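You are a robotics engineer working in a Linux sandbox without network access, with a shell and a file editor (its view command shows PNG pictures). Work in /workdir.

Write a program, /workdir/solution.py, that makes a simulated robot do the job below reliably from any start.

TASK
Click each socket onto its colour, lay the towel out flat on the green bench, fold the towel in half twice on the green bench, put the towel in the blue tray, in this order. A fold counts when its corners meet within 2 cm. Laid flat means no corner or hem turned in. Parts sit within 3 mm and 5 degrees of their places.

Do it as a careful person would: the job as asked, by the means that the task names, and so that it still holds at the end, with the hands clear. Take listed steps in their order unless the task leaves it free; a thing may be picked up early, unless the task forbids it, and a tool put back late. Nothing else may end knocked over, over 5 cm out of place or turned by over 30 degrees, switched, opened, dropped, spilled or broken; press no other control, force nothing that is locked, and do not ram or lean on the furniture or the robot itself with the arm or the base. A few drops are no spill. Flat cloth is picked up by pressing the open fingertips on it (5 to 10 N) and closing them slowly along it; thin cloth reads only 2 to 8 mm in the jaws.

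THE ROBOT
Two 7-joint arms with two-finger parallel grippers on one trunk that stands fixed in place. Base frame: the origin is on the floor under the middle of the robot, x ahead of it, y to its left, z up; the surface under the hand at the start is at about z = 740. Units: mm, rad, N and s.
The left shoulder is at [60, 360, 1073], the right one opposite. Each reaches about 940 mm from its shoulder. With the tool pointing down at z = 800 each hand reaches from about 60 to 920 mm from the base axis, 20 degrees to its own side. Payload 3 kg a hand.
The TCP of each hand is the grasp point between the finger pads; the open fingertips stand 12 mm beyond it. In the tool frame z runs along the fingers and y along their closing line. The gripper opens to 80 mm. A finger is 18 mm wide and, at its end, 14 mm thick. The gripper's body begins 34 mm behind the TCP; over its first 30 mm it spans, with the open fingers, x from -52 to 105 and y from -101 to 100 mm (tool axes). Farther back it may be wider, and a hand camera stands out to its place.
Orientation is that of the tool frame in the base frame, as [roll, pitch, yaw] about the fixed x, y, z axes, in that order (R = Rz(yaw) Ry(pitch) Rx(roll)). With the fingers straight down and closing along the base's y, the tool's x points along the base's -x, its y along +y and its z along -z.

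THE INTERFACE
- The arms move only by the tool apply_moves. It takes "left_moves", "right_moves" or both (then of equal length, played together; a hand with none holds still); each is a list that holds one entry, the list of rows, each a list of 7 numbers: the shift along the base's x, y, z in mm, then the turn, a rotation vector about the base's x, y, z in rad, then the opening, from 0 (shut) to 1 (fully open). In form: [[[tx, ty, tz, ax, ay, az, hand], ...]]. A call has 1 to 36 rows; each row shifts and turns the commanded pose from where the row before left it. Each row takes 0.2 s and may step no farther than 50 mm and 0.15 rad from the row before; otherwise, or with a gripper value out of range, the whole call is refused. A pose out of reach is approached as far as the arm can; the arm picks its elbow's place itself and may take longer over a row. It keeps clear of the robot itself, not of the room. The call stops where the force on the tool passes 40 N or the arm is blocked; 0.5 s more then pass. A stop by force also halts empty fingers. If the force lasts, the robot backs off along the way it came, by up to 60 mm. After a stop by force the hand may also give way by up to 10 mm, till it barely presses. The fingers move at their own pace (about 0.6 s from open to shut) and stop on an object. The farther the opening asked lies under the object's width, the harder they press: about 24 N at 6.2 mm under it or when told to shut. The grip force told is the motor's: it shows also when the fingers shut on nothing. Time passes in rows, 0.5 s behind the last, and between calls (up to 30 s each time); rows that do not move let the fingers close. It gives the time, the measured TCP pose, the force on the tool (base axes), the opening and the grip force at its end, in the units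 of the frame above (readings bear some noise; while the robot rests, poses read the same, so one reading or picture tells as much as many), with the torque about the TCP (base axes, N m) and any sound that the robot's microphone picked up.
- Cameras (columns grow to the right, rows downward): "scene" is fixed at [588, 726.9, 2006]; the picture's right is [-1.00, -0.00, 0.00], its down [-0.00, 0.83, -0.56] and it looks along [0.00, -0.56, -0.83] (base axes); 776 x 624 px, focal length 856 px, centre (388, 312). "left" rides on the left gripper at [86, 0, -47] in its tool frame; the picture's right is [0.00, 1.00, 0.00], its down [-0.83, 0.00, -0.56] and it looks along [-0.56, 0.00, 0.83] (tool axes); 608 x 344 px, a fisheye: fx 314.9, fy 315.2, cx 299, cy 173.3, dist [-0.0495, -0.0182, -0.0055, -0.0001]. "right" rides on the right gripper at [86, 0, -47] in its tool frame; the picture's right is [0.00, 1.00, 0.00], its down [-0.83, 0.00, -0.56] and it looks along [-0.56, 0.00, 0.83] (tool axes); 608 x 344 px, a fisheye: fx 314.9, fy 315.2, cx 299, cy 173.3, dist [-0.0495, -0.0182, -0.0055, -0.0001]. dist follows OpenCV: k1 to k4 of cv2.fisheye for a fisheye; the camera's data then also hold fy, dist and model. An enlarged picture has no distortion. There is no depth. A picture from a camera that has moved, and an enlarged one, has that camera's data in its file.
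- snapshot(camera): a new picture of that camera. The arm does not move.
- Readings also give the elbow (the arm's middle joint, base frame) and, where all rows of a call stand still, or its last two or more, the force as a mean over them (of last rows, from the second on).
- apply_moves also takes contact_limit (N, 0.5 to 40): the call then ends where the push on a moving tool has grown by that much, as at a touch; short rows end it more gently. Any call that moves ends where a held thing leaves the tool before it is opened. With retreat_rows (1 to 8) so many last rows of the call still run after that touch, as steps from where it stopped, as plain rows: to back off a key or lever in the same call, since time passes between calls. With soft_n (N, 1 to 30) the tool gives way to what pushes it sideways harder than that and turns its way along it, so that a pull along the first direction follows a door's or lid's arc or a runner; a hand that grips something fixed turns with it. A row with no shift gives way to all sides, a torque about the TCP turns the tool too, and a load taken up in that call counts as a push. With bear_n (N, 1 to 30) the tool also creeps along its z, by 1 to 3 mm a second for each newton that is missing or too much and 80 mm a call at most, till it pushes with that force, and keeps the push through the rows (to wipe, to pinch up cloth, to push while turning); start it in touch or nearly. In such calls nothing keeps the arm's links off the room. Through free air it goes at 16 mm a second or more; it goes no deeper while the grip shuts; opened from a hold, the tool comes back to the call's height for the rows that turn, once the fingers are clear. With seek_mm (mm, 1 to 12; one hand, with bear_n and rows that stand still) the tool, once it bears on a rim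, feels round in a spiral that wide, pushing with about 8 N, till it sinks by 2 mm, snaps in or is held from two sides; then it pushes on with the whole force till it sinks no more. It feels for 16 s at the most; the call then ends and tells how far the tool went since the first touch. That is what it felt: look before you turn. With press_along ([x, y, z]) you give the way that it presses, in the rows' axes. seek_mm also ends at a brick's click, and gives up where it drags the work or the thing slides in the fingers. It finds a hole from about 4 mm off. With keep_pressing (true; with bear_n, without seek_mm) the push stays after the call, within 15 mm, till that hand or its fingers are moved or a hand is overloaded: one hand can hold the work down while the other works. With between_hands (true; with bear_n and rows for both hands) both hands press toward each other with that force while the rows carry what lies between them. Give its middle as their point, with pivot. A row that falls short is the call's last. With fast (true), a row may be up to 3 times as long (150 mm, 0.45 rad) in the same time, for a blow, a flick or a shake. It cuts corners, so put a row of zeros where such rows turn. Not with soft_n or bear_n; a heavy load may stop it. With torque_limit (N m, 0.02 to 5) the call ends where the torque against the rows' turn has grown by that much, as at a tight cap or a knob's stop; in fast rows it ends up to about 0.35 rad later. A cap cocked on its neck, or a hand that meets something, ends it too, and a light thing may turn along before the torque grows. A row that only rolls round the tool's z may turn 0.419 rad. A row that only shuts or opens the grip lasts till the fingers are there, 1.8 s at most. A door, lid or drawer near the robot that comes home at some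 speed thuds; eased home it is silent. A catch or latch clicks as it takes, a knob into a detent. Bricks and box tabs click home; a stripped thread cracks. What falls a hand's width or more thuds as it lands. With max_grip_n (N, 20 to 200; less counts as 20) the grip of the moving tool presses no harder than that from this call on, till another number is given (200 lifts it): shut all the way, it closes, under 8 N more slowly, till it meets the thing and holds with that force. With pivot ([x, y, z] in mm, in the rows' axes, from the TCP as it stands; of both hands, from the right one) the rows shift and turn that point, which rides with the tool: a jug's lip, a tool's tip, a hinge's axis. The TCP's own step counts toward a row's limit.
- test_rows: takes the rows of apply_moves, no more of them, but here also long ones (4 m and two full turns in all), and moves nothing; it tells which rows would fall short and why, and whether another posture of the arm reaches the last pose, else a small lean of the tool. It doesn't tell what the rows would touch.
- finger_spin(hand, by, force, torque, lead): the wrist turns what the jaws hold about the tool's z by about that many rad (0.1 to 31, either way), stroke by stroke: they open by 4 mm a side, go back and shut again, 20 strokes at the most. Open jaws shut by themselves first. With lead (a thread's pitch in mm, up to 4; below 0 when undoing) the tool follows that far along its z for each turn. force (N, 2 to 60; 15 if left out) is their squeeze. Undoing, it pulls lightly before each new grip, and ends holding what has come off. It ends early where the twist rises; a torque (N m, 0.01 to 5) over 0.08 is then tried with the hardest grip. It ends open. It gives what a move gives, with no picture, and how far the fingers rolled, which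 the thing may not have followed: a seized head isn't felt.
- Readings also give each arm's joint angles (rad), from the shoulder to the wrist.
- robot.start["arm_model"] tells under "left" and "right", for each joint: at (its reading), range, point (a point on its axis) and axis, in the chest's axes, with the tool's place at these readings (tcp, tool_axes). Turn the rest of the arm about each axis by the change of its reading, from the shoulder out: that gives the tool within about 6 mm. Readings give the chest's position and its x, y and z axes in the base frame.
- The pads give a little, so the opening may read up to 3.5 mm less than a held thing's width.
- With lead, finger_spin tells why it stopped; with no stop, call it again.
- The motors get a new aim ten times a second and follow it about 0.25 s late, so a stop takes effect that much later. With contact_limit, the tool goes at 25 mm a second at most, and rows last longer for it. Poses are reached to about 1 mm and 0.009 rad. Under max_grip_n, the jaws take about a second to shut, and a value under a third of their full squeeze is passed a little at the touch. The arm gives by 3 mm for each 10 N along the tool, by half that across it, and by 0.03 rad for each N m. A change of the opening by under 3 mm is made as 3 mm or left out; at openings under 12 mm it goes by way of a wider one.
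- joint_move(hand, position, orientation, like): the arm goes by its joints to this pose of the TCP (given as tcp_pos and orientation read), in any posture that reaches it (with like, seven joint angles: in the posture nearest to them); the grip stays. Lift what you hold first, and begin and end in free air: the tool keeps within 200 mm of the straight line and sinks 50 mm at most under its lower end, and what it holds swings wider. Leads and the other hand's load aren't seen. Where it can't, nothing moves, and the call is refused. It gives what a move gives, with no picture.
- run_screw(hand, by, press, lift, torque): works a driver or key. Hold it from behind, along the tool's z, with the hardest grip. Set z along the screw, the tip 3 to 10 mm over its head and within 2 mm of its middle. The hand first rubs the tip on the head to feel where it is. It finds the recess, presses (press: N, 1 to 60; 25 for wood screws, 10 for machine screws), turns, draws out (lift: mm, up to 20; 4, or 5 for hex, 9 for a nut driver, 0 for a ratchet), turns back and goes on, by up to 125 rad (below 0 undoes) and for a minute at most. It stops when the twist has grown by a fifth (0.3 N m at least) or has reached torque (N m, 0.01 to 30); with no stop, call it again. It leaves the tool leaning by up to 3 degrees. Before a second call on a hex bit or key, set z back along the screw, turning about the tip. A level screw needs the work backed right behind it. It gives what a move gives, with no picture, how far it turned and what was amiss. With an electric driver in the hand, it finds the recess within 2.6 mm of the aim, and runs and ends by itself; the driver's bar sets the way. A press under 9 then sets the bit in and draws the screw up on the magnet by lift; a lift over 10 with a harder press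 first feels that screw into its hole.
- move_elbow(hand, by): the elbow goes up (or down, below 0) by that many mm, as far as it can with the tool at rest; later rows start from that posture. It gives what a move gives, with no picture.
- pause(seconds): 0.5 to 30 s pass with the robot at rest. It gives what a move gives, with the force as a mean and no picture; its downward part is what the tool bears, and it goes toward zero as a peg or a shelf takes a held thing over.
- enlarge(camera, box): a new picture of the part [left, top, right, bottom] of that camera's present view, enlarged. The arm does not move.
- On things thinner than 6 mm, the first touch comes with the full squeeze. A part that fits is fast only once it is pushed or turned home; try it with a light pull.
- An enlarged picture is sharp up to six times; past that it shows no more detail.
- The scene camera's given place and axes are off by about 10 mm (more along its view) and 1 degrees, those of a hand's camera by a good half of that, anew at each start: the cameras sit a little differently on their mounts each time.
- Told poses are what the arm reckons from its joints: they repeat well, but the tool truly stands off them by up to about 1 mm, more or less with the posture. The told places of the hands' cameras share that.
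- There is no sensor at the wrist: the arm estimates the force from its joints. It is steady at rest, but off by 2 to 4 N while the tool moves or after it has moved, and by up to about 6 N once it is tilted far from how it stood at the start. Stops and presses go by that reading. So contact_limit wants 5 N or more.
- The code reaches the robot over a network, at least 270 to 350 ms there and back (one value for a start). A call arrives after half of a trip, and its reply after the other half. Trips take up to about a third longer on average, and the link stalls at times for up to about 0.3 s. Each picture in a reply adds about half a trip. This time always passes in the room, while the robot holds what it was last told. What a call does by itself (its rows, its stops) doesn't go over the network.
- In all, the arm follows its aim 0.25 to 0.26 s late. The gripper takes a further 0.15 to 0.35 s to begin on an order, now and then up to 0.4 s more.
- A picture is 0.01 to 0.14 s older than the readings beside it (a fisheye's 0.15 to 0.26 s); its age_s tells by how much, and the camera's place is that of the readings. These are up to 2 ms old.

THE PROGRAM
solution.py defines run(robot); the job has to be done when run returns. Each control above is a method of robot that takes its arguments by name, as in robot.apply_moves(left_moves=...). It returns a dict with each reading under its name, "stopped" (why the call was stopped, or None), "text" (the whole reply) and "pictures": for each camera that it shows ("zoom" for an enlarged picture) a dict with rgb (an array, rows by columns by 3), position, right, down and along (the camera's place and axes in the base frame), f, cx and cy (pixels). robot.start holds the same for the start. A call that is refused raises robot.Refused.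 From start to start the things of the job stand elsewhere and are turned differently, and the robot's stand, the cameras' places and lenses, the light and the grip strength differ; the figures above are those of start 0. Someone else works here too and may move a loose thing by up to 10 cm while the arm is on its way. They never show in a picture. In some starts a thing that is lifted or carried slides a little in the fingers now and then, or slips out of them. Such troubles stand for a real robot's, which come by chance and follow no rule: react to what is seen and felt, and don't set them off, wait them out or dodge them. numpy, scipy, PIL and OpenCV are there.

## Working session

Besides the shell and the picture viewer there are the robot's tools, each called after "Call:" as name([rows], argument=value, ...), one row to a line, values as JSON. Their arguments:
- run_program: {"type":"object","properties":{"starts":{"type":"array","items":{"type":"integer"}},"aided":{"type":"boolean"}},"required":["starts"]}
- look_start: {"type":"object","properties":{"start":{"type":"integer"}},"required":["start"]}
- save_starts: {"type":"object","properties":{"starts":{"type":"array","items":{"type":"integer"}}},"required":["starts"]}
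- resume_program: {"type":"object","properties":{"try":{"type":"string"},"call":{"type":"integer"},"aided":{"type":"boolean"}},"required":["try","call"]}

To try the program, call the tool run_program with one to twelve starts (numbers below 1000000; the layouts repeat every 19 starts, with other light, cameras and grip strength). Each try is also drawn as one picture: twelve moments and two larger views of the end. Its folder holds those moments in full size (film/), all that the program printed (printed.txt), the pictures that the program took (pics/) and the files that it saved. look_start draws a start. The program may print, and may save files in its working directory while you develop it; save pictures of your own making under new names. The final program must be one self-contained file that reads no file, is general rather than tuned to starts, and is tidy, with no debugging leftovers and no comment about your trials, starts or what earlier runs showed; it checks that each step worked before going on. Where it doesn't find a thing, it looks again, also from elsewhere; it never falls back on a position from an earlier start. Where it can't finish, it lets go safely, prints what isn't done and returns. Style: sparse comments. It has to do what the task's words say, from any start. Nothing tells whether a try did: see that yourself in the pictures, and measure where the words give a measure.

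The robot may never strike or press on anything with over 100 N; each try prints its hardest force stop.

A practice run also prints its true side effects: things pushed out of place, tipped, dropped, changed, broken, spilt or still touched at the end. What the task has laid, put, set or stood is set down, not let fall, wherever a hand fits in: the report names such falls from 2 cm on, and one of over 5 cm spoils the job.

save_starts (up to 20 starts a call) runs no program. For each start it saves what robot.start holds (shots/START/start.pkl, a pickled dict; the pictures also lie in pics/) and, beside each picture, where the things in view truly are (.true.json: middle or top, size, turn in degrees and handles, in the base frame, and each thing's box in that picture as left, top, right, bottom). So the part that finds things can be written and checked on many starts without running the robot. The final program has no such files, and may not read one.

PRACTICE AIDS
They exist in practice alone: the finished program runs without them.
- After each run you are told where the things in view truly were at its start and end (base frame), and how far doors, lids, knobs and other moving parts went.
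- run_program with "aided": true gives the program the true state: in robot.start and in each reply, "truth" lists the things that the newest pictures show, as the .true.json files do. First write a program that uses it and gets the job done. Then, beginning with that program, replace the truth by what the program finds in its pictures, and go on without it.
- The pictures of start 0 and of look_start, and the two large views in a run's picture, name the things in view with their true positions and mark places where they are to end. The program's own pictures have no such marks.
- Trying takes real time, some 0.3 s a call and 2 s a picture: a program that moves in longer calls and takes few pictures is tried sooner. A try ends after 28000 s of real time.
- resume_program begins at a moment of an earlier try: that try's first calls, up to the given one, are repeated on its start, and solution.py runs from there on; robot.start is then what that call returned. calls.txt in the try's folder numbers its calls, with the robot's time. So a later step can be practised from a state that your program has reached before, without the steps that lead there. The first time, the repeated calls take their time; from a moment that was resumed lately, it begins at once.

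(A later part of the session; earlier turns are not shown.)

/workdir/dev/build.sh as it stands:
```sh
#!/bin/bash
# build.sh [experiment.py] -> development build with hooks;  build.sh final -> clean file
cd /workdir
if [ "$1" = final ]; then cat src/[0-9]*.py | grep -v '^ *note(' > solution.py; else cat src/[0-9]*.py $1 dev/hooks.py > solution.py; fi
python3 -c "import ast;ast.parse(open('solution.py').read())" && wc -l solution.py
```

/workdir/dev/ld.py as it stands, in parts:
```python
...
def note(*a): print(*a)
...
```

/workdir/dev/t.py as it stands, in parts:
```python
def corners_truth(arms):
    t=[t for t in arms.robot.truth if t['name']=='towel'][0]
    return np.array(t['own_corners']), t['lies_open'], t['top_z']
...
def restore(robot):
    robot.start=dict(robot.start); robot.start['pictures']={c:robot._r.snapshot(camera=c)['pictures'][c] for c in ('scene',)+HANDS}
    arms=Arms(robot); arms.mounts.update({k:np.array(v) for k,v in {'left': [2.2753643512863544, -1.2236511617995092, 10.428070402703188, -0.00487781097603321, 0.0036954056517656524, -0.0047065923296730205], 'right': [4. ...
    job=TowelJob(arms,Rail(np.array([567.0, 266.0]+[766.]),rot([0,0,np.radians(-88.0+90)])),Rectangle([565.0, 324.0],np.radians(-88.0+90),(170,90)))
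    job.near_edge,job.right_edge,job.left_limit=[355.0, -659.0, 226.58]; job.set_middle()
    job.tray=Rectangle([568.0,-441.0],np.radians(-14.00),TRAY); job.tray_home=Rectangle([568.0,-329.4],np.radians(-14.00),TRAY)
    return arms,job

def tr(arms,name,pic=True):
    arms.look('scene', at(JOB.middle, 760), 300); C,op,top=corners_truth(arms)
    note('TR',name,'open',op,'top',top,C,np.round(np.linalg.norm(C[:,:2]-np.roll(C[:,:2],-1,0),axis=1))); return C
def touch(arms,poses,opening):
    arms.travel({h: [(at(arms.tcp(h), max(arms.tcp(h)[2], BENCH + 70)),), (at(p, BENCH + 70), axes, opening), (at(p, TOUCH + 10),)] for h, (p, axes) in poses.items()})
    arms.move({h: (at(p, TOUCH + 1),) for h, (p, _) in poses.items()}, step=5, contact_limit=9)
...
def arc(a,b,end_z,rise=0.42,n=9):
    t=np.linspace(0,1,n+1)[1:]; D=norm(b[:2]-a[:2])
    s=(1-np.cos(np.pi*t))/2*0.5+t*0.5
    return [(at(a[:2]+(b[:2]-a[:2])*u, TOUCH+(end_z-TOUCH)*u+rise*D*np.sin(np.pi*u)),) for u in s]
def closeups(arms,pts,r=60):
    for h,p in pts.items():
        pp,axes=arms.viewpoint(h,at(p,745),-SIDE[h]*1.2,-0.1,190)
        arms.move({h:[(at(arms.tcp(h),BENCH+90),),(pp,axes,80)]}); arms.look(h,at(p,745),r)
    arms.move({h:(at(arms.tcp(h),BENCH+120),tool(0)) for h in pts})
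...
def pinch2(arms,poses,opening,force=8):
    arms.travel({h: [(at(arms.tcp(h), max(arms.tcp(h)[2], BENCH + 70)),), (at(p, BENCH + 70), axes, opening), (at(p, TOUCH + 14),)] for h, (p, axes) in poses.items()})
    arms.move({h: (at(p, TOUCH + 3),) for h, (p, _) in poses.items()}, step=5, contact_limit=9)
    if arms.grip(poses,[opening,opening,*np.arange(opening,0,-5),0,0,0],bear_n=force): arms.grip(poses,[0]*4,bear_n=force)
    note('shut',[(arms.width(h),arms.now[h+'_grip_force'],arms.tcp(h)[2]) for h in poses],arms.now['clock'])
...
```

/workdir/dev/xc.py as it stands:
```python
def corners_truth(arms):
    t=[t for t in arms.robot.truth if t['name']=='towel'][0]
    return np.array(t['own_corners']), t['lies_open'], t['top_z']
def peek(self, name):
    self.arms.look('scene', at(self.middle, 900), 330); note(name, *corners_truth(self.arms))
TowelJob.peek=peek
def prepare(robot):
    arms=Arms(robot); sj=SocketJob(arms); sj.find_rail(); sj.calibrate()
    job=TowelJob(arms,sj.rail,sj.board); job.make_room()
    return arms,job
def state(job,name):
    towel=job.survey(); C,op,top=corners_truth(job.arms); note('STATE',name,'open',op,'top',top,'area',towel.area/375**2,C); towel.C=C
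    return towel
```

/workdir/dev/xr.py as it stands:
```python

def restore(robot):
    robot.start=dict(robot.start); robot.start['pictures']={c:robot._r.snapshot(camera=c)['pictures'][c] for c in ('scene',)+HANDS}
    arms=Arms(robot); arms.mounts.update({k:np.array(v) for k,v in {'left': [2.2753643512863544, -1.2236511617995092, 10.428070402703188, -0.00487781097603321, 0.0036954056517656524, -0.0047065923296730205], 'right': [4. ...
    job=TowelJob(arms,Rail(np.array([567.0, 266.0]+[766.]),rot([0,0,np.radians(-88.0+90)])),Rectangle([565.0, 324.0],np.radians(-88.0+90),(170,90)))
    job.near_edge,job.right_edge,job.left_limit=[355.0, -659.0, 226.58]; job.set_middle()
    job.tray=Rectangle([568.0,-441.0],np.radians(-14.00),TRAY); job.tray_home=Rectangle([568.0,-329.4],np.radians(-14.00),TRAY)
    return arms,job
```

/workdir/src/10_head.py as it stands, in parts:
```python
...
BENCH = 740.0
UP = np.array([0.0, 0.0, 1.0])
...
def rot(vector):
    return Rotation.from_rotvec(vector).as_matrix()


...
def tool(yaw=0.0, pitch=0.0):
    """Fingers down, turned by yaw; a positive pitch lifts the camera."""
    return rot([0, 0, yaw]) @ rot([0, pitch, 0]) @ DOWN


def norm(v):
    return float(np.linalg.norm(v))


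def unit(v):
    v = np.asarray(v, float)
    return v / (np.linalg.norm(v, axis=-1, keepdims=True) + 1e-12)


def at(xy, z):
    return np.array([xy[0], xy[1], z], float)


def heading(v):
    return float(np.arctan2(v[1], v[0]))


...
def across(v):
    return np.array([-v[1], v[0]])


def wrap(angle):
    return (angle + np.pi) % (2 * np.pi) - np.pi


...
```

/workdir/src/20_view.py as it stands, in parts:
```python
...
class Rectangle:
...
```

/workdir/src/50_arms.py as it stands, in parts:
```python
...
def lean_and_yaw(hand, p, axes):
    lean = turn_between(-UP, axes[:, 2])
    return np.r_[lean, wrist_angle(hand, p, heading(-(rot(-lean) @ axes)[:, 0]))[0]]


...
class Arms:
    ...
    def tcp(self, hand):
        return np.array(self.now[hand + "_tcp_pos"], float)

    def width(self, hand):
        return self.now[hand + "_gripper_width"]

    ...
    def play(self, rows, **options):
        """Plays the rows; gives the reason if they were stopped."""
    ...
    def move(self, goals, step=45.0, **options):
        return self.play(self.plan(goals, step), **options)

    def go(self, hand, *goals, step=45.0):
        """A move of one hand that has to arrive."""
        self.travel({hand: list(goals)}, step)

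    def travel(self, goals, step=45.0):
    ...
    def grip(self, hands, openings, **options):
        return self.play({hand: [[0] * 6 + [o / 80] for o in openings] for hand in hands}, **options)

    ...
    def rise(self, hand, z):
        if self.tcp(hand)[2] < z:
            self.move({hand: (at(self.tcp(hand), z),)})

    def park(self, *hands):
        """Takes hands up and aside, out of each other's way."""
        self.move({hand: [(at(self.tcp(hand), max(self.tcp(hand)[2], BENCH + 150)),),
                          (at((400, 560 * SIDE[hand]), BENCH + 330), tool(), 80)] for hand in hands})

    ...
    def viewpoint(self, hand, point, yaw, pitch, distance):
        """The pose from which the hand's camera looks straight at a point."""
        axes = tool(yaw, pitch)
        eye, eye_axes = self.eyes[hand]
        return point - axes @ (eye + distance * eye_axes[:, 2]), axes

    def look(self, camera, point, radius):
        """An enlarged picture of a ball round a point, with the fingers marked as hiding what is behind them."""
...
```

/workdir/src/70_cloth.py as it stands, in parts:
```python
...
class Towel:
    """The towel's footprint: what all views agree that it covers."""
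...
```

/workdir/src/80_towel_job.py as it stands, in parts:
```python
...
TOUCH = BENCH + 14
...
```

```bash
cd /workdir && cat src/30_rail.py src/40_sockets.py; cat dev/pics.py dev/last.sh dev/ld.py dev/state.py dev/layouts.py
```

```text
# ---------------------------------------------------------------- the rail

BOARD = BENCH + 12
PAD_LEVEL = BOARD + 14
STUDS = np.array([-143.0, -107, -70, -32, 8, 50, 94, 141])
STUD_HEIGHT = 9.3
PAD = np.array([13.4, 20.0])
RAIL = np.array([165.0, 25.0])


class Rail:
    """The middle of the pads' plane, and axes with x from pink to white."""

    def __init__(self, p, axes):
        self.p, self.axes = p, axes
        self.up = axes[:, 2]

    def moved(self, change):
        return Rail(self.p + change[:3], rot(change[3:6]) @ self.axes)

    def place(self, local):
        return self.p + np.asarray(local) @ self.axes.T

    def seat(self, colour):
        return self.place([STUDS[colour], 0, 0])

    def outline(self, margin=0.0):
        return self.place(np.c_[SQUARE * (RAIL + margin), np.zeros(4)])[:, :2]

    def hull(self):
        return self.place(box_corners([*-RAIL, -13], [*RAIL, 1]))


def spot_rail(views, grid, headings):
    """The level rail that best matches the row of colours, and how many pads match."""
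    maps, seen = 0, 0
    for view in views:
        rgb, free = view.flatten(grid, PAD_LEVEL)
        pads = [likeness(rgb, c) * free for c in range(8)]
        pads[7] *= ramp(rgb.min(2), 120, 170)
        maps, seen = maps + np.array(pads), seen + free
    maps = [blur(m / np.maximum(seen, 1), 7 / grid.cell) for m in maps]
    best = (-1, None, 0)
    for angle in headings:
        score = sum(cv2.warpAffine(m, np.c_[np.eye(2), -s * way(angle)[::-1] / grid.cell], grid.shape[::-1])
                    for m, s in zip(maps, STUDS))
        if score.max() > best[0]:
            best = (score.max(), grid.xy[np.unravel_index(score.argmax(), grid.shape)], angle)
    return Rail(at(best[1], PAD_LEVEL), rot([0, 0, best[2]])), best[0]


def rail_match(views, rails):
    """How well rails match the pictures, from 0 to 1: coloured pads on a black ground."""
    pads = [[s + x, y, 0] for s in STUDS for x, y in SQUARE * (PAD - 2.5)]
    ground = [[s + x, y, 0] for s in STUDS for x, y in np.r_[SQUARE * (PAD + [2.5, -4]), SQUARE * (PAD + [-4, 2.5])]]
    points = np.array([rail.p for rail in rails])[:, None] + np.array(pads + ground) @ np.array([rail.axes.T for rail in rails])
    total = weight = 0
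    for view in views:
        uv = view.project(points)
        rgb, free = view.sample(uv), view.sample(uv, view.free)
        like = np.concatenate([likeness(rgb[:, 4 * c:4 * c + 4], c) * ramp(rgb[:, 4 * c:4 * c + 4].max(2), 30, 130 if c == 7 else 45)
                               for c in range(8)] + [ramp(rgb[:, 32:].max(2), 75, 45)], 1)
        total, weight = total + like * free, weight + free
    return np.sqrt(total[:, :32].sum(1) / (weight[:, :32].sum(1) + 1) * total[:, 32:].sum(1) / (weight[:, 32:].sum(1) + 1))


def match_rail(views, rail, reach, may_tilt):
    """The best match among rails shifted by up to reach; if they may tilt, they also turn, roll and sink."""
    def best(changes):
        rails = [rail.moved(np.array(change, float)) for change in changes]
        return rails[(rail_match(views, rails) - 0.001 * np.linalg.norm(np.array(changes)[:, :3], axis=1)).argmax()]

    for _ in range(3 if may_tilt else 1):
        rail = best([[*shift, 0, 0, turn] for shift in lattice(reach, reach / 5)
                     for turn in (np.arange(-3, 4) * reach / 800 if may_tilt else [0])])
        if may_tilt:
            level = turn_between(rail.up, UP)
            tilts = [np.zeros(3)] + [level + roll * rail.axes[:, 0] for roll in (0, 0.17, -0.17, 0.3, -0.3)]
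            rail = best([[*(shift + z * UP), *tilt] for shift in lattice(2, 2) for z in (0, -3, 3, -7, -12, 12) for tilt in tilts])
        reach = max(reach / 2, 5)
    return rail


def pad_edges():
    """Points on the pads' edges, each with its outward normal."""
    sides = [(n * PAD + t * across(n) * PAD, n) for n in np.array([[1, 0], [0, 1], [-1, 0], [0, -1]])
             for t in np.linspace(-0.85, 0.85, 10)]
    return (np.array([[s + p[0], p[1], 0] for s in STUDS for p, _ in sides]),
            np.array([[n[0], n[1], 0.0] for _ in STUDS for _, n in sides]))


def match_pad_edges(view, rail, reach):
    """Model points with the pixels and normals of the pad edges found within reach (mm) of them."""
    local, outward = pad_edges()
    points, outward = rail.place(local), outward @ rail.axes.T
    step = min(0.25, reach / 6)
    steps = np.arange(-reach - 3 * step, reach + 3.1 * step, step)
    along = np.cross(rail.up, outward)
    uv = view.project(points[:, None, None] + steps[:, None, None] * outward[:, None, None]
                      + np.array([-0.8, 0, 0.8])[:, None] * along[:, None, None])
    rgb = view.sample(uv).mean(2)
    vivid = 2 * rgb.max(2) - rgb.min(2)
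    fall = blur(vivid[:, :-4] - vivid[:, 4:], 0.01) / step
    top = fall.max(1, keepdims=True)
    near = np.abs(np.arange(fall.shape[1]) - fall.argmax(1)[:, None]) <= 3
    weight = np.maximum(fall - 0.5 * top, 0) * near + 1e-9
    offset = (weight * steps[2:-2]).sum(1) / weight.sum(1)
    good = (top[:, 0] > 50) & (np.abs(offset) < reach) & (view.sample(uv, view.free).min((1, 2)) > 0.99)
    found = points + offset[:, None] * outward
    pixel = view.project(found)
    tangent = unit(view.project(found + along) - pixel)
    return local[good], pixel[good], np.stack([-tangent[:, 1], tangent[:, 0]], 1)[good]


def match_pad_middles(view, rail):
    grid = Grid(rail.p - 200, rail.p + 200, 2.0)
    seen, _ = spot_rail([view], grid, heading(rail.axes[:, 0]) + np.radians(np.arange(-4, 5)))
    local = np.array([[s, 0, 0] for s in STUDS if view.sees(seen.place([s, 0, 0])) > 0.9] * 2).reshape(-1, 3)
    return local, view.project(seen.place(local)), np.repeat(np.eye(2), len(local) // 2, 0)


def solve_rail(views, matches, rail, slack, prior, mounts=None):
    """Moves the rail, and the cameras' mounts if given, till the matched points fit; also gives the misfits in mm."""
    cameras = sorted({view.camera for view in views}) if mounts else []

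    def misfits(x):
        moved = rail.moved(x)
        for view in views if mounts else ():
            view.set_mount(x[6 + 6 * cameras.index(view.camera):][:6])
        parts = [((view.project(moved.place(local)) - uv) * normal).sum(1) / view.scale(rail.p)
                 for view, (local, uv, normal) in zip(views, matches)]
        drift = np.r_[moved.p - prior[0].p, rotvec(moved.axes @ prior[0].axes.T)] / prior[1]
        loose = x[6:] / np.tile([6, 6, 6, 0.012, 0.012, 0.012], len(cameras))
        return np.concatenate(parts), np.r_[drift, loose]

    def cost(x):
        data, rest = misfits(x)
        return np.r_[np.sign(data) * np.sqrt(np.log1p((data / slack) ** 2)), rest]

    x = np.concatenate([np.zeros(6)] + [mounts[c] for c in cameras])
    x = least_squares(cost, x, x_scale=np.tile([1, 1, 1, 0.005, 0.005, 0.005], len(x) // 6), max_nfev=15).x
    for k, camera in enumerate(cameras):
        mounts[camera] = x[6 + 6 * k:][:6]
    return rail.moved(x), misfits(x)[0]


def fit_rail(views, rail, spread, reaches, mounts=None):
    """The rail fitted to its pads' edges, and the number of edge points that agree with it."""
    prior = (rail, np.array(spread))
    if mounts:
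        rail, _ = solve_rail(views, [match_pad_middles(v, rail) for v in views], rail, 2.0, prior, mounts)
    for reach in reaches:
        matches = [match_pad_edges(view, rail, reach) for view in views]
        rail, misfit = solve_rail(views, matches, rail, max(reach / 3, 0.4), prior, mounts)
    return rail, int((np.abs(misfit) < 0.5).sum())


# ---------------------------------------------------------------- the sockets

LENGTH, BAND = 32.0, 20.0
LIKELY, CERTAIN = 0.22, 0.45
RADII = np.array([[7.9, 6.5, 4.4], [7.9, 7.4, 5.1], [8.7, 8.7, 6.2], [9.2, 9.1, 6.8],
                  [10.3, 10.3, 7.4], [11.4, 11.5, 8.7], [12.7, 12.8, 9.7], [14.8, 14.4, 11.2]])


class Socket:
    """A socket by the middle of its coloured end (foot) and the way from there to its chrome end."""

    def __init__(self, colour, foot, axis, score=0.0):
        self.colour, self.foot, self.axis, self.score = colour, foot, axis, score
        self.radius = RADII[colour, 0]
        self.middle = foot + axis * LENGTH / 2
        self.stands = axis[2] > 0.7

    def hull(self, margin=0.0):
        frame = frame_along(self.axis)
        rim = [frame[:, :2] @ way(a) * (self.radius + margin) for a in np.arange(12) * np.pi / 6]
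        return np.array([self.foot + r + self.axis * h for r in rim for h in (-margin, LENGTH + margin)])


def socket_model(colour, from_top):
    """Edge points, their tangents and points of the colour; x is toward the viewer, z along the socket."""
    band, top, bore = RADII[colour]
    front, whole = np.linspace(-1.3, 1.3, 9), np.arange(16) * np.pi / 8
    arcs = [(band, 0, front), (top, BAND, front), (top, LENGTH, whole), (bore, LENGTH, whole)]
    if not from_top:
        arcs = [(top, LENGTH - 0.5, front), (band, BAND, front), (band, 0, whole), (4.2, 0, whole)]
    arcs.append((band, 9.5, front[2:7]))
    points = [[*r * way(a), h] for r, h, angles in arcs for a in angles]
    tangents = [[*across(way(a)), 0] for _, _, angles in arcs for a in angles]
    for h in np.linspace(2, LENGTH - 2, 8):
        points += [[0.7, side * (band if h < BAND else top), h] for side in (-1, 1)]
        tangents += [[0, 0, 1]] * 2
    paint = [[*band * way(a), h] for a in (-0.9, -0.3, 0.3, 0.9) for h in (3, 7, 11, 15)]
    chrome = [[*top * way(a), h] for a in (-0.7, 0, 0.7) for h in (25, 29)]
    return np.array(points), np.array(tangents, float), np.array(paint + chrome)


def socket_scores(views, colour, feet, axes, sharpness):
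    """How well sockets at these poses match the pictures' edges and colours, from 0 to about 1."""
    models = [np.array(part) for part in zip(socket_model(colour, False), socket_model(colour, True))]
    edges = edge_weight = tint = tint_weight = 0
    for view in views:
        if not view.sees(feet[::7] + axes[::7] * LENGTH / 2).any():
            continue
        to_camera = view.p - feet - axes * LENGTH / 2
        height = (to_camera * axes).sum(1)
        toward = unit(to_camera - height[:, None] * axes)
        frames = np.stack([toward, np.cross(axes, toward), axes], 1)
        points, tangents, faces = (m[(height > 0).astype(int)] @ frames for m in models)
        scale = view.scale(feet[0])
        uv = view.project(points + feet[:, None])
        du, dv = np.moveaxis(view.project(points + feet[:, None] + 0.1 * tangents) - uv, -1, 0) / (0.1 * scale)
        length = np.hypot(du, dv) + 1e-6
        field = view.sample(uv, view.edge_field(sharpness * scale))
        edges += ((field[..., 0] * (dv * dv - du * du) - field[..., 1] * 2 * du * dv) / length).sum(1)
        edge_weight += (view.sample(uv, view.free) * length).sum(1)
        uv = view.project(faces + feet[:, None])
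        side_on = (unit(to_camera) * toward).sum(1, keepdims=True)
        weight = view.sample(uv, view.free) * ramp(side_on, 0.1, 0.4)
        rgb = view.sample(uv)
        like, contrast = likeness(rgb, colour) * weight, 0.5
        if COLOURS[colour] == "white":
            shade = rgb.sum(2) / (np.median(rgb[:, :16].sum(2), axis=1, keepdims=True) + 1)
            like, contrast = like * ramp(np.abs(shade - 1), 0.4, 0.2), 0.5 * (axes[:, 2] < 0.5)
        tint += like[:, :16].mean(1) - contrast * like[:, 16:].mean(1)
        tint_weight += weight[:, :16].mean(1)
    if np.isscalar(edges):
        return np.zeros(len(feet))
    return edges / (edge_weight + 10) * (0.3 + 0.7 * ramp((tint + 0.05) / (tint_weight + 0.1), 0, 0.8))


def best_socket(views, colour, middles, axes, sharpness):
    """The best of all pairs of these middles and axes."""
    middles, axes = np.repeat(middles, len(axes), 0), np.tile(axes, (len(middles), 1))
    feet = middles - axes * LENGTH / 2
    scores = socket_scores(views, colour, feet, axes, sharpness)
    k = scores.argmax()
    return Socket(colour, feet[k], axes[k], scores[k])


def refine_socket(views, socket, reach=3.0):
    for span, step, turn in ((reach, 1.0, 0.1), (1.0, 0.25, 0.03)):
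        axes = [socket.axis] if socket.stands else [rot(UP * a * turn) @ socket.axis for a in range(-3, 4)]
        socket = best_socket(views, socket.colour, socket.middle + lattice(span, step), np.array(axes), 0.2 + 0.4 * step)
    return socket


def socket_near(views, colour, xy):
    """The best socket round a place: standing or lying, on the bench or on the board."""
    level = np.array([at(way(a), 0) for a in np.arange(24) * np.pi / 12])
    found = []
    for height, axes, step in ((LENGTH / 2, UP[None], 2.0), (RADII[colour, 0], level, 3.0)):
        for ground in (BOARD, BENCH):
            rough = best_socket(views, colour, at(xy, ground + height) + lattice(15, step), axes, 0.5 * step)
            found.append(refine_socket(views, rough) if rough.score > 0.08 else rough)
        if max(s.score for s in found) > CERTAIN:
            break
    return max(found, key=lambda s: s.score)


def socket_hints(views, grid, colour):
    """Maps that peak where a socket of this colour may be."""
    tint = rings = seen = 0
    radius = RADII[colour, 1:, None] / grid.cell
    angles = np.arange(24) * np.pi / 12
    for view in views:
        rgb, free = view.flatten(grid, BOARD + 6)
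        like = likeness(rgb, colour) * free
        if COLOURS[colour] == "white":
            like *= rgb.min(2) / 255
        elif COLOURS[colour] != "green":
            large = cv2.morphologyEx(np.uint8(blur(like, 2) > 0.3), cv2.MORPH_OPEN, disc(26 / grid.cell))
            like *= 1 - cv2.dilate(large, disc(45 / grid.cell))
        tint += cv2.morphologyEx(blur(like, 5 / grid.cell), cv2.MORPH_TOPHAT, np.ones((int(50 / grid.cell),) * 2))
        seen += free
        if COLOURS[colour] == "white":
            rgb, free = view.flatten(grid, BOARD + LENGTH)
            field = blur(edge_ways(rgb), 0.8) * free[..., None]
            for r in radius:
                for a in angles:
                    rings += cv2.warpAffine(field @ way(2 * a), np.c_[np.eye(2), r * way(a)], grid.shape[::-1])
    seen = blur(seen, 3) + 0.5
    return [tint / seen] + ([] if np.isscalar(rings) else [rings / seen])


def find_socket(views, grid, colour, allowed):
    spots = [xy for hint in socket_hints(views, grid, colour) for xy in grid.peaks(hint * allowed, 4, 22)]
    best = Socket(colour, np.zeros(3), UP)
    for xy in spots:
        if best.score < CERTAIN:
            best = max(best, socket_near(views, colour, xy), key=lambda s: s.score)
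    return best


exec(open('/workdir/dev/ld.py').read())
r=os.path.basename(sorted(glob.glob('/workdir/runs/*'))[-1])
ims=[]
for v in load(r+'/v*'):
    if v.name.endswith(tuple(x+'.pkl' for x in sys.argv[1].split(','))): ims.append(v.img)
for vs in surveys(r):
    T=Towel(vs,mid_of(vs)); ims+=[draw(T,1,r=210)]
montage(ims,4,int(sys.argv[2]) if len(sys.argv)>2 else 330)
#!/bin/bash
cd /workdir; date; d=$(ls -d runs/* | tail -1); echo $d; grep -vE '^  #[0-9]+ v[0-9]+_|\) +$' $d/log.txt | cut -c1-${1:-200} | sed 's/\.0\b//g'
import pickle,glob,os,sys,time
for f in sorted(glob.glob('/workdir/src/[0-9]*.py')): exec(compile(open(f).read(),f,'exec'))
def note(*a): print(*a)
np.set_printoptions(precision=2,suppress=True,linewidth=170)
def load(pat,mounts=None):
    out=[]
    for f in sorted(glob.glob('/workdir/runs/'+pat+'.pkl')):
        d=pickle.load(open(f,'rb'))
        if isinstance(d,dict):
            pic=d['pic']; pic['rgb']=cv2.imdecode(pic['rgb'],1); v=View(pic,d['camera'],mounts[d['camera']] if mounts else d['mount']); v.truth=d['truth']; v.now=d['now']
            v.free=np.unpackbits(d['free'])[:v.free.size].reshape(v.free.shape).astype(np.float32)
        else:
            pic,tr=d[:2]; cam='right' if ('R' in os.path.basename(f)) else 'left'
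            v=View(pic,cam,mounts[cam] if mounts else np.zeros(6)); v.truth=tr
        v.name=f; out.append(v)
    return out
def montage(ims,cols,size,out='/workdir/dev/v.png'):
    ims=[cv2.resize(np.uint8(np.clip(i,0,255)),None,fx=size/max(i.shape[:2]),fy=size/max(i.shape[:2]),interpolation=cv2.INTER_AREA) for i in ims]
    H=max(i.shape[0] for i in ims); W=max(i.shape[1] for i in ims)
    M=np.zeros((-(-len(ims)//cols)*H,cols*W,3),np.uint8)
    for k,im in enumerate(ims): M[k//cols*H:k//cols*H+im.shape[0],k%cols*W:k%cols*W+im.shape[1]]=im if im.ndim==3 else im[...,None]
    cv2.imwrite(out,M[:,:,::-1])
def dots(im,uv,col=(0,255,255),r=1):
    for p in np.clip(np.reshape(uv,(-1,2)),-999,9999): cv2.circle(im,(int(p[0]*16),int(p[1]*16)),int(r*16),col,-1,cv2.LINE_AA,4)
    return im
def surveys(run):
    vs=load(run+'/v*_survey'); return [vs[i:i+4] for i in range(0,len(vs)-3,4)]
def tw(v): return [t for t in v.truth if t['name']=='towel'][0]
def mid_of(vs):
    return np.mean([(v.p+v.axes[:,2]*(BENCH-v.p[2])/v.axes[2,2])[:2] for v in vs],0)
def draw(T,k=0,r=260,marks=True):
    im=np.uint8(T.maps[k][0]).copy(); g=T.grid
    if marks:
        dots(im,g.pixel(T.outline[::6]),(255,255,255),0.7)
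        for t in T.tips(): dots(im,g.pixel(t.xy),(255,255,0),2.5)
        if T.views[-1].truth:
            for n,c in enumerate(tw(T.views[-1])['own_corners']):
                u=g.pixel(np.array(c)); cv2.circle(im,(int(u[0]),int(u[1])),7,(0,255,255),1)
    u=np.clip(g.pixel(T.box().middle).astype(int),r,760-r)
    return im[u[1]-r:u[1]+r,u[0]-r:u[0]+r][::-1,::-1].copy()
# state.py run -> prints a restore() for resumed experiments
import sys,re,glob,pickle,numpy as np
sys.path.insert(0,'/workdir/dev'); from layouts import things
run=sys.argv[1]; s=int(run.split('start')[1]); d=things(s%19)
m={}
for f in sorted(glob.glob(f'/workdir/runs/{run}/v*_survey.pkl')):
    x=pickle.load(open(f,'rb')); m[x['camera']]=x['mount'].tolist()
log=open(f'/workdir/runs/{run}/log.txt').read()
b=[float(x) for x in re.search(r'^bench (\S+) (\S+) (\S+)',log,re.M).groups()]
tr=re.findall(r'^tray (\S+) (\S+)',log,re.M)
r=d['socket rail']; bd=d['socket board']
print(f'''
def restore(robot):
    robot.start=dict(robot.start); robot.start['pictures']={{c:robot._r.snapshot(camera=c)['pictures'][c] for c in ('scene',)+HANDS}}
    arms=Arms(robot); arms.mounts.update({{k:np.array(v) for k,v in {m}.items()}})
    job=TowelJob(arms,Rail(np.array({r['centre'][:2]}+[766.]),rot([0,0,np.radians({r['yaw']}+90)])),Rectangle({bd['centre'][:2]},np.radians({bd['yaw']}+90),(170,90)))
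    job.near_edge,job.right_edge,job.left_limit={b}; job.set_middle()
    job.tray=Rectangle({tr[-1][0]},np.radians({tr[-1][1]}),TRAY); job.tray_home=Rectangle({tr[0][0]},np.radians({tr[0][1]}),TRAY)
    return arms,job
''')
import json, glob, numpy as np, cv2
def things(s):
    d={}; socks={}
    for c in ('scene','left','right'):
        for x in json.load(open(f'/workdir/shots/{s}/pics/000_{c}.true.json'))['things']:
            if x['name']=='banded socket': socks[tuple(x['centre'])]=x
            else: d[x['name']]=x
    d['socks']=list(socks.values()); return d
def rect(c,size,yaw):
    a=np.radians(yaw); R=np.array([[np.cos(a),-np.sin(a)],[np.sin(a),np.cos(a)]])
    return np.array(c[:2])+(np.array([[1,1],[1,-1],[-1,-1],[-1,1]])*np.array(size[:2])/2)@R.T
if __name__=='__main__':
    ims=[]
    for s in range(19):
        d=things(s); im=np.full((300,400,3),255,np.uint8)
        f=lambda P:np.int32(np.c_[(700-np.atleast_2d(P)[:,1])/3.8,(1200-np.atleast_2d(P)[:,0])/3.5*3.5/3.8])
        b=d['green bench']; cv2.fillPoly(im,[f(rect(b['top'],b['size'],b['yaw']))],(170,220,170))
        for n,c in (('socket board',(160,160,160)),('socket rail',(0,0,0)),('blue tray',(255,100,0))):
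            if n in d: cv2.fillPoly(im,[f(rect(d[n]['centre'],d[n]['size'],d[n]['yaw']))],c)
        for y in (360,-360):
            for r in (790,860): cv2.circle(im,tuple(map(int,f([60,y])[0])),int(r/3.8),(0,0,200),1)
        t=d['towel']['centre']; cv2.polylines(im,[f(rect(t,[350,350],0))],True,(0,0,255))
        cv2.putText(im,str(s),(5,20),0,.7,(0,0,0),2); ims.append(im)
    ims.append(im*0)
    cv2.imwrite('dev/v.png',np.vstack([np.hstack(ims[i:i+4]) for i in range(0,20,4)]))
```

View /workdir/start0/pics/000_scene.png

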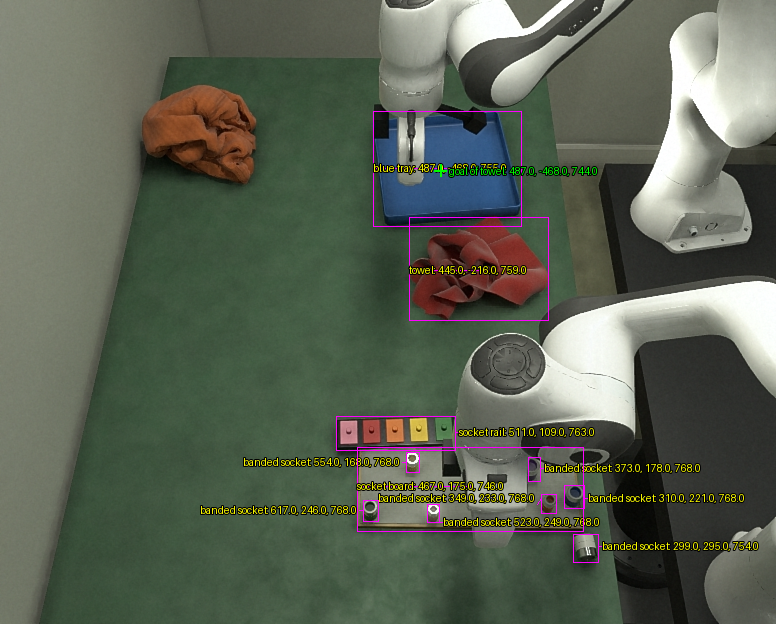

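```bash
cd /workdir && dev/last.sh 220 | tail -22 && python3 dev/pics.py listcomp,fold2,closeups 400 && ls runs/025_start13/
```

```text
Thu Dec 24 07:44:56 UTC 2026
runs/025_start13
shut ((6.40 10.00 754.80) (3.30 32.40 754.70)) 423.10
TR pinched2 open 0.48 top 763.00 [[420,89,741],[422,85,754],[760,96,747],[760,93,741]] [4,338,3,340]
shift 20.32
TR near open 0.27 top 801.00 [[420,89,741],[421,85,754],[490,83,786],[489,79,778]] [4,69,4,70]
(4.60 2.80)
TR arrived open 0.27 top 775.00 [[422,93,741],[424,89,754],[471,82,761],[471,78,753]] [4,48,4,51]
TR fold2 open 0.27 top 764.00 [[421,93,741],[424,88,755],[420,81,754],[435,71,764]] [6,8,18,26]
real time 105.35
calls.txt
film
film.png
log.txt
pics
printed.txt
solution.py
v001_fold2.pkl
v002_fold2.pkl
v003_tr.pkl
v004_tr.pkl
v005_tr.pkl
v006_fold2.pkl
v007_fold2.pkl
v008_tr.pkl
v009_closeups.pkl
v010_closeups.pkl
```

View /workdir/dev/v.png

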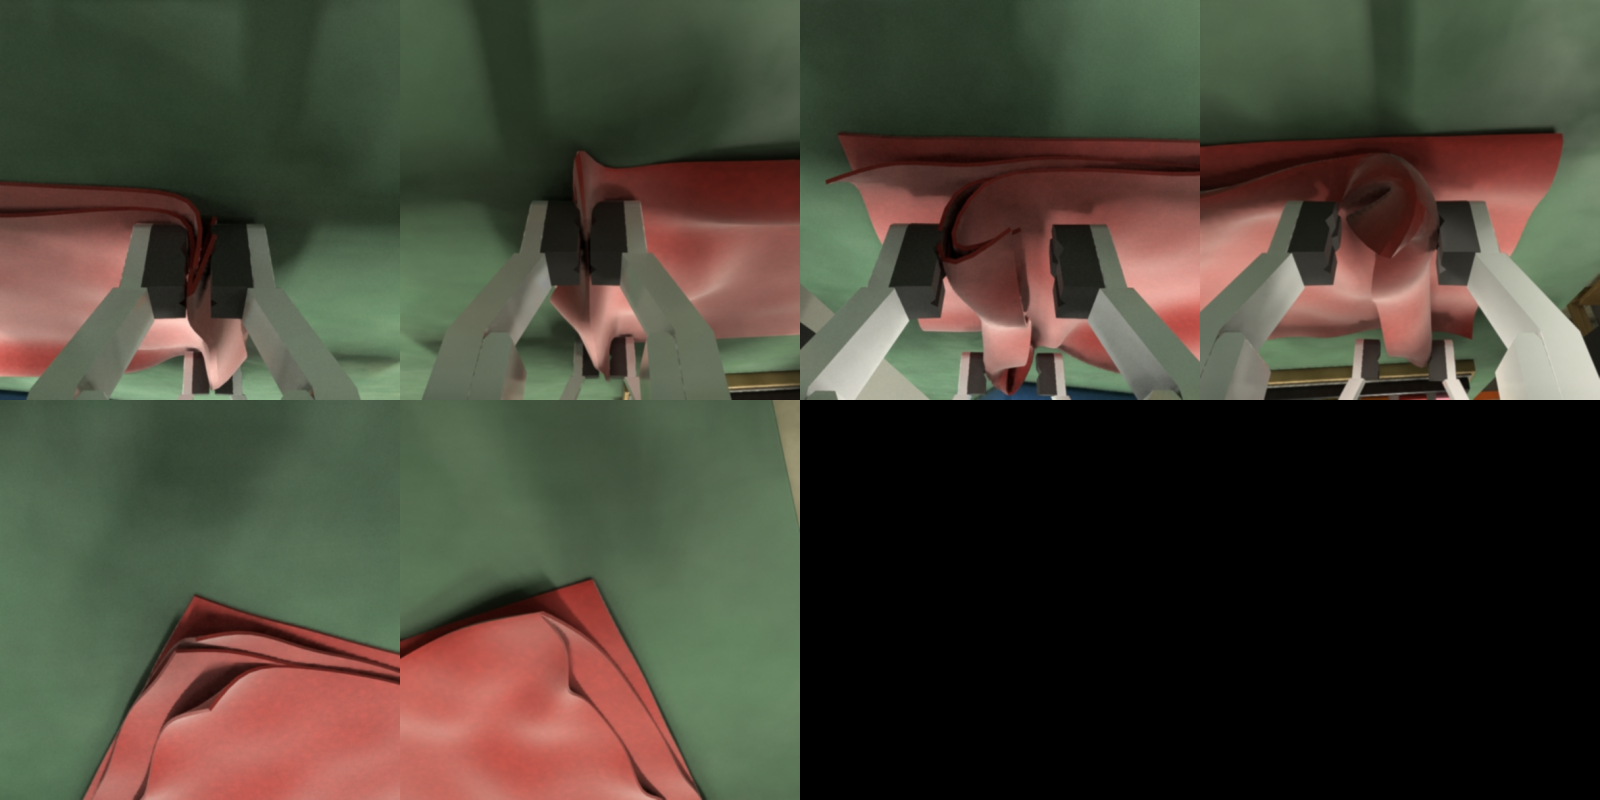

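```bash
cd /workdir && tail -3 runs/025_start13/calls.txt && cat >> dev/xp.py <<'EOF'
def tow(arms,hand,points,back,L=100,step=20):
    """goals that draw a thing behind the hand; back is the unit vector from the hand to its middle"""
    p=arms.tcp(hand); tail=p[:2]+L*back; yaw=lean_and_yaw(hand,*arms.pose(hand))[3]; goals=[]
    for q in points:
        for r in np.linspace(p,q,int(np.ceil(norm(q-p)/step))+1)[1:]:
            new=unit(tail-r[:2]); yaw+=wrap(heading(new)-heading(back)); back=new; tail=r[:2]+L*back
            goals.append((r,tool(yaw)))
        p=q
    return goals
def carry(arms,job,box,opening=46,tilt=0.09,lift=75):
    k=np.abs(box.axes[0]).argmax(); d=box.axes[:,k]*np.sign(box.axes[0,k]); edge=box.middle+d*box.half[k]
    pose=(edge+d*(5-opening/2),rot(at(across(d),0)*tilt)@tool(heading(d)+1.571))
    pinch2(arms,{'right':pose},opening); arms.look('right',arms.tcp('right'),90); tr(arms,'spine')
    tray=job.tray; e=min(np.r_[tray.axes.T,-tray.axes.T],key=lambda a:a[1])
    p=arms.tcp('right')
    G=tow(arms,'right',[p+12*UP,at(tray.middle-e*260,TOUCH+25),at(tray.middle-e*170,TOUCH+lift),at(tray.middle-e*60,TOUCH+lift),at(tray.middle+e*40,TOUCH+40),at(tray.middle+e*72,TOUCH+14)],-d)
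    n=len(G)
    for part in (G[:n//3],G[n//3:n//2],G[n//2:3*n//4],G[3*n//4:]):
        arms.move({'right':part}); arms.look('scene',arms.tcp('right'),240); C=corners_truth(arms)[0]; note('tow',arms.width('right'),C)
    arms.grip(['right'],[30]); arms.rise('right',BENCH+120); tr(arms,'in tray')
EOF
cat > dev/x9.py <<'EOF'
def run(robot):
    global JOB
    arms,job=restore(robot); JOB=job
    arms.move({'right':(at((520,-200),BENCH+200),)})
    touch(arms,{'left':(np.array([432.,78]),tool(-1.571))},0)
    arms.grip(['left'],[0]*15,bear_n=25); arms.rise('left',BENCH+70); tr(arms,'pressed')
    closeups(arms,{'left':np.array([425.,85])})
    arms.park('left')
    T=Towel([arms.look('right',at((520,0),BENCH),300)],np.array([520.,0]))
    box=Rectangle([519,3],0.041,[96,94]); note(T.box().middle,T.box().half)
    carry(arms,job,box)
    p,axes=arms.viewpoint('right',at(job.tray.middle,BENCH),0.6,0,330); arms.go('right',(p,axes,80)); arms.look('right',at(job.tray.middle,BENCH),190)
EOF
cat dev/xc.py dev/xr.py dev/xp.py dev/x9.py > dev/t.py; dev/build.sh dev/t.py
```

```text
217 441.7 s apply_moves
218 442.0 s enlarge
219 445.0 s apply_moves
1560 solution.py
```

Call:
resume_program(try="025_start13", call=219, aided=true)

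```text
start 13: the program ran to its end; ended at 506 s after 32 calls; force stops 0; side effects: towel tray was pushed out of place; picture: runs/026_start13/film.png
truly, at the start (base frame, mm): socket rail middle [567.0, 266.0, 763.0], turned -88.0 degrees; banded socket middle [473.0, 328.0, 768.0], turned -43.0 degrees; banded socket middle [581.0, 314.0, 768.0], turned -178.0 degrees; banded socket middle [732.0, 360.0, 768.0], turned -90.0 degrees; banded socket middle [666.0, 349.0, 768.0], turned 136.0 degrees; banded socket middle [592.0, 442.0, 750.0], turned -162.0 degrees; banded socket middle [548.0, 406.0, 768.0], turned 83.0 degrees; banded socket middle [673.0, 403.0, 768.0], turned -176.0 degrees; banded socket middle [487.0, 453.0, 754.0], turned -169.0 degrees; towel middle [610.0, -14.0, 761.0], its own corners [[638.0, -51.0, 741.0], [716.0, 42.0, 744.0], [564.0, 52.0, 741.0], [540.0, -132.0, 741.0]], 26% lying open; green bench top [770.0, -10.0, 740.0], turned -90.0 degrees; towel tray top [568.0, -329.0, 744.0], turned -104.0 degrees; blue tray middle [568.0, -329.0, 755.0], turned -104.0 degrees; socket board middle [565.0, 324.0, 746.0], turned -88.0 degrees
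truly, at the end (base frame, mm): socket rail middle [567.0, 266.0, 763.0], turned -88.0 degrees; banded socket middle [473.0, 328.0, 768.0], turned -43.0 degrees; banded socket middle [611.0, 392.0, 768.0], turned -177.0 degrees; banded socket middle [732.0, 360.0, 768.0], turned -90.0 degrees; banded socket middle [666.0, 349.0, 768.0], turned 136.0 degrees; banded socket middle [592.0, 442.0, 750.0], turned -162.0 degrees; banded socket middle [548.0, 406.0, 768.0], turned 83.0 degrees; banded socket middle [673.0, 403.0, 768.0], turned -176.0 degrees; banded socket middle [487.0, 453.0, 754.0], turned -169.0 degrees; towel middle [567.0, -424.0, 749.0], its own corners [[677.0, -349.0, 745.0], [673.0, -350.0, 756.0], [664.0, -343.0, 752.0], [656.0, -386.0, 766.0]], 27% lying open; green bench top [770.0, -10.0, 740.0], turned -90.0 degrees; towel tray top [567.0, -441.0, 744.0], turned -104.0 degrees; blue tray middle [567.0, -441.0, 755.0], turned -104.0 degrees; socket board middle [565.0, 324.0, 746.0], turned -88.0 degrees
```

```bash
cd /workdir && dev/last.sh 220 | tail -32 && python3 dev/pics.py closeups,carry,run 330
```

```text
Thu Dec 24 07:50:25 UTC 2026
runs/026_start13
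TR pressed open 0.27 top 763.00 [[422,93,741],[424,90,752],[419,82,749],[435,71,761]] [4,9,19,26]
[516.5,9.8] [99.8,103]
shut ((6.20 7.10 754.60)) 486.70
TR spine open 0.25 top 771.00 [[425,93,741],[427,89,753],[424,81,749],[452,73,761]] [4,9,29,34]
tow 2.10 [[613,29,741],[612,27,751],[602,25,748],[617,-10,761]]
tow 2.10 [[684,-102,741],[682,-104,751],[672,-101,748],[671,-140,762]]
tow 2.10 [[693,-251,741],[690,-252,751],[682,-246,748],[677,-281,756]]
tow 2.10 [[677,-350,745],[673,-350,756],[664,-343,752],[656,-386,766]]
TR in tray open 0.27 top 777.00 [[677,-349,745],[673,-350,756],[664,-343,752],[656,-386,766]] [4,11,44,43]
real time 200.11
```

View /workdir/dev/v.png

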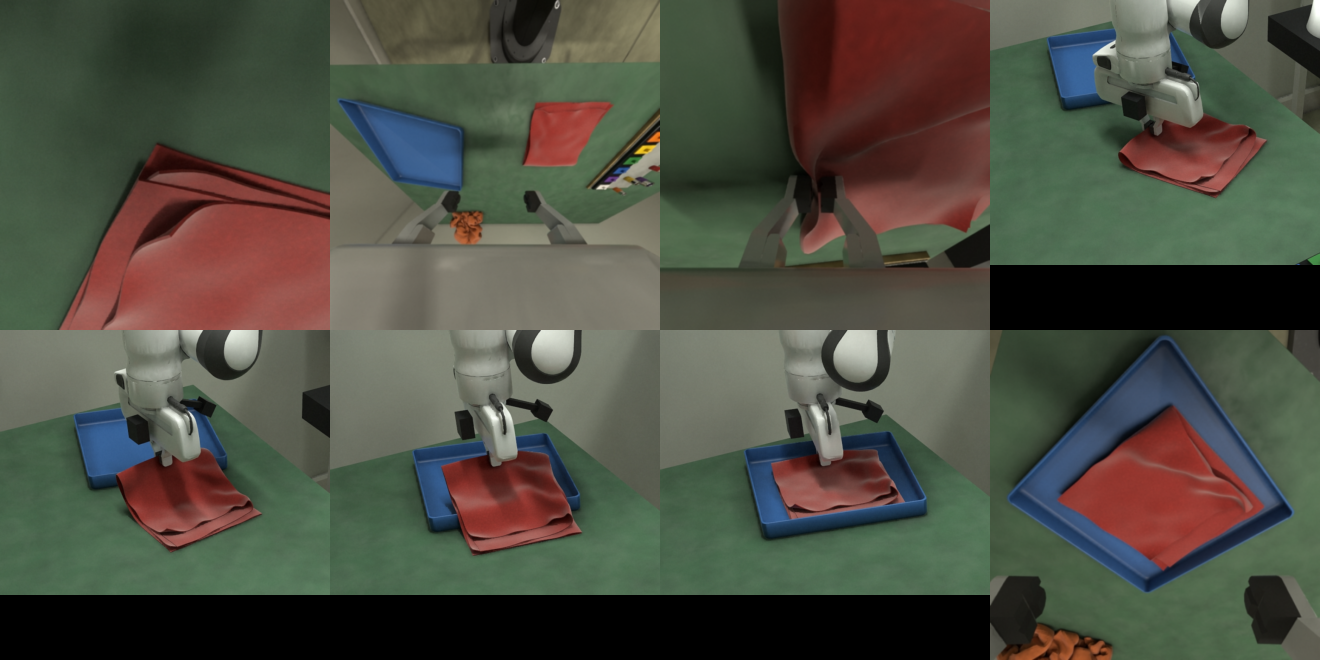

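```bash
cd /workdir && cat >> dev/xp.py <<'EOF'
def edge_pinch(arms,spots,opening=46,tilt=0.04,force=8,off=5,anchor=1.0,rate=4):
    """spots: hand -> (point on the edge, outward direction, yaw)"""
    poses={h:(at(e+d*(off-opening/2),TOUCH),rot(at(across(d),0)*tilt)@tool(yaw)) for h,(e,d,yaw) in spots.items()}
    arms.travel({h: [(at(arms.tcp(h), max(arms.tcp(h)[2], BENCH + 70)),), (at(p, BENCH + 70), axes, opening), (at(p, TOUCH + 14),)] for h, (p, axes) in poses.items()})
    arms.move({h: (at(p, TOUCH + 3),) for h, (p, _) in poses.items()}, step=5, contact_limit=9)
    gaps=np.r_[[opening]*3,np.arange(opening-rate,8,-rate),[0]*4]
    slid=np.r_[0,-np.diff(np.maximum(gaps,6))]/2*anchor; slid=np.r_[0,slid[:-1]]
    stop=arms.play({h:[[*(-d*s),0,0,0,0,g/80] for s,g in zip(slid,gaps)] for h,(e,d,yaw) in spots.items()},bear_n=force)
    if stop or min(arms.now[h + "_grip_force"] for h in poses) < 12: arms.grip(poses,[0]*4)
    note('shut',[(arms.width(h),arms.now[h+'_grip_force'],arms.tcp(h)) for h in poses],stop)
def side_view(arms,hand,pt,yaw,r=70,dist=200):
    pp,axes=arms.viewpoint(hand,at(pt,745),yaw,0.25,dist)
    arms.move({hand:[(at(arms.tcp(hand),max(arms.tcp(hand)[2],BENCH+90)),),(pp,axes,80)]}); arms.look(hand,at(pt,745),r)
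def fold2y(arms,C,inset=75,opening=46,tilt=0.04,extra=4,end_z=12):
    k=np.argsort(C[:,1]); R=C[k[:2],:2].mean(0); L=C[k[2:],:2].mean(0); d=unit(R-L); n=across(d)
    edge_pinch(arms,{'right':(R+n*inset,d,heading(d)+1.571)},opening,tilt); arms.look('right',arms.tcp('right'),90); tr(arms,'pinched2')
    hem=opening-5
    path=arc(arms.tcp('right'),L+n*inset+d*(hem+extra),TOUCH+end_z)
    arms.move({'right':path[:5]}); tr(arms,'mid'); arms.move({'right':path[5:]}); tr(arms,'arrived'); arms.look('right',arms.tcp('right'),90)
    arms.grip(['right'],[30]); tr(arms,'open')
    arms.move({'right':(arms.tcp('right')+at(-d*(hem+20),-end_z+8),)},step=10)
    arms.rise('right',BENCH+70); return tr(arms,'fold2'),d,n
def tow_in(arms,job,edge,d,opening=46,tilt=0.04,lift=75):
    edge_pinch(arms,{'right':(edge,d,heading(d)+1.571)},opening,tilt); arms.look('right',arms.tcp('right'),90); tr(arms,'spine')
    tray=job.tray; e=min(np.r_[tray.axes.T,-tray.axes.T],key=lambda a:a[1]); p=arms.tcp('right')
    G=tow(arms,'right',[p+12*UP,at(tray.middle-e*260,TOUCH+25),at(tray.middle-e*170,TOUCH+lift),at(tray.middle-e*60,TOUCH+lift),at(tray.middle+e*40,TOUCH+40),at(tray.middle+e*66,TOUCH+14)],-d)
    arms.move({'right':G}); note(arms.width('right'))
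    arms.grip(['right'],[30]); arms.rise('right',BENCH+120); tr(arms,'in tray')
    p,axes=arms.viewpoint('right',at(job.tray.middle,BENCH),0.6,0,330); arms.go('right',(p,axes,80)); arms.look('right',at(job.tray.middle,BENCH),190)
EOF
cat > dev/x9.py <<'EOF'
def run(robot):
    global JOB
    arms,job=restore(robot); JOB=job
    arms.park('left'); C=tr(arms,'start')
    C,d,n=fold2y(arms,C)
    side_view(arms,'right',C[:,:2].mean(0),0.0)
    p,axes=arms.viewpoint('right',at(C[:,:2].mean(0)+n*95+d*95,BENCH),0,0,400); arms.go('right',(p,axes,80))
    mid=C[:,:2].mean(0)+n*95+d*95
    T=Towel([arms.look('right',at(mid,BENCH),200)],mid); box=T.box(); note(box.middle,box.half,box.angle)
    k=np.abs(box.axes[1]).argmax(); d=-box.axes[:,k]*np.sign(box.axes[1,k])
    tow_in(arms,job,box.middle+d*(box.half[k]-2),d)
EOF
cat dev/xc.py dev/xr.py dev/xp.py dev/x9.py > dev/t.py; dev/build.sh dev/t.py
```

```text
1588 solution.py
```

Call:
resume_program(try="021_start13", call=183, aided=true)

```text
start 13: the program ran to its end; ended at 435 s after 35 calls; force stops 0; side effects: towel tray was pushed out of place; picture: runs/027_start13/film.png
truly, at the start (base frame, mm): socket rail middle [567.0, 266.0, 763.0], turned -88.0 degrees; banded socket middle [473.0, 328.0, 768.0], turned -43.0 degrees; banded socket middle [581.0, 314.0, 768.0], turned -178.0 degrees; banded socket middle [732.0, 360.0, 768.0], turned -90.0 degrees; banded socket middle [666.0, 349.0, 768.0], turned 136.0 degrees; banded socket middle [592.0, 442.0, 750.0], turned -162.0 degrees; banded socket middle [548.0, 406.0, 768.0], turned 83.0 degrees; banded socket middle [673.0, 403.0, 768.0], turned -176.0 degrees; banded socket middle [487.0, 453.0, 754.0], turned -169.0 degrees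; towel middle [610.0, -14.0, 761.0], its own corners [[638.0, -51.0, 741.0], [716.0, 42.0, 744.0], [564.0, 52.0, 741.0], [540.0, -132.0, 741.0]], 26% lying open; green bench top [770.0, -10.0, 740.0], turned -90.0 degrees; towel tray top [568.0, -329.0, 744.0], turned -104.0 degrees; blue tray middle [568.0, -329.0, 755.0], turned -104.0 degrees; socket board middle [565.0, 324.0, 746.0], turned -88.0 degrees
truly, at the end (base frame, mm): socket rail middle [567.0, 266.0, 763.0], turned -88.0 degrees; banded socket middle [473.0, 328.0, 768.0], turned -43.0 degrees; banded socket middle [611.0, 392.0, 768.0], turned -177.0 degrees; banded socket middle [732.0, 360.0, 768.0], turned -90.0 degrees; banded socket middle [666.0, 349.0, 768.0], turned 136.0 degrees; banded socket middle [592.0, 442.0, 750.0], turned -162.0 degrees; banded socket middle [548.0, 406.0, 768.0], turned 83.0 degrees; banded socket middle [673.0, 403.0, 768.0], turned -176.0 degrees; banded socket middle [487.0, 453.0, 754.0], turned -169.0 degrees; towel middle [512.0, 42.0, 745.0], its own corners [[391.0, -116.0, 744.0], [450.0, 143.0, 757.0], [432.0, 170.0, 744.0], [430.0, 174.0, 741.0]], 38% lying open; green bench top [770.0, -10.0, 740.0], turned -90.0 degrees; towel tray top [567.0, -441.0, 744.0], turned -104.0 degrees; blue tray middle [567.0, -441.0, 755.0], turned -104.0 degrees; socket board middle [565.0, 324.0, 746.0], turned -88.0 degrees
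```

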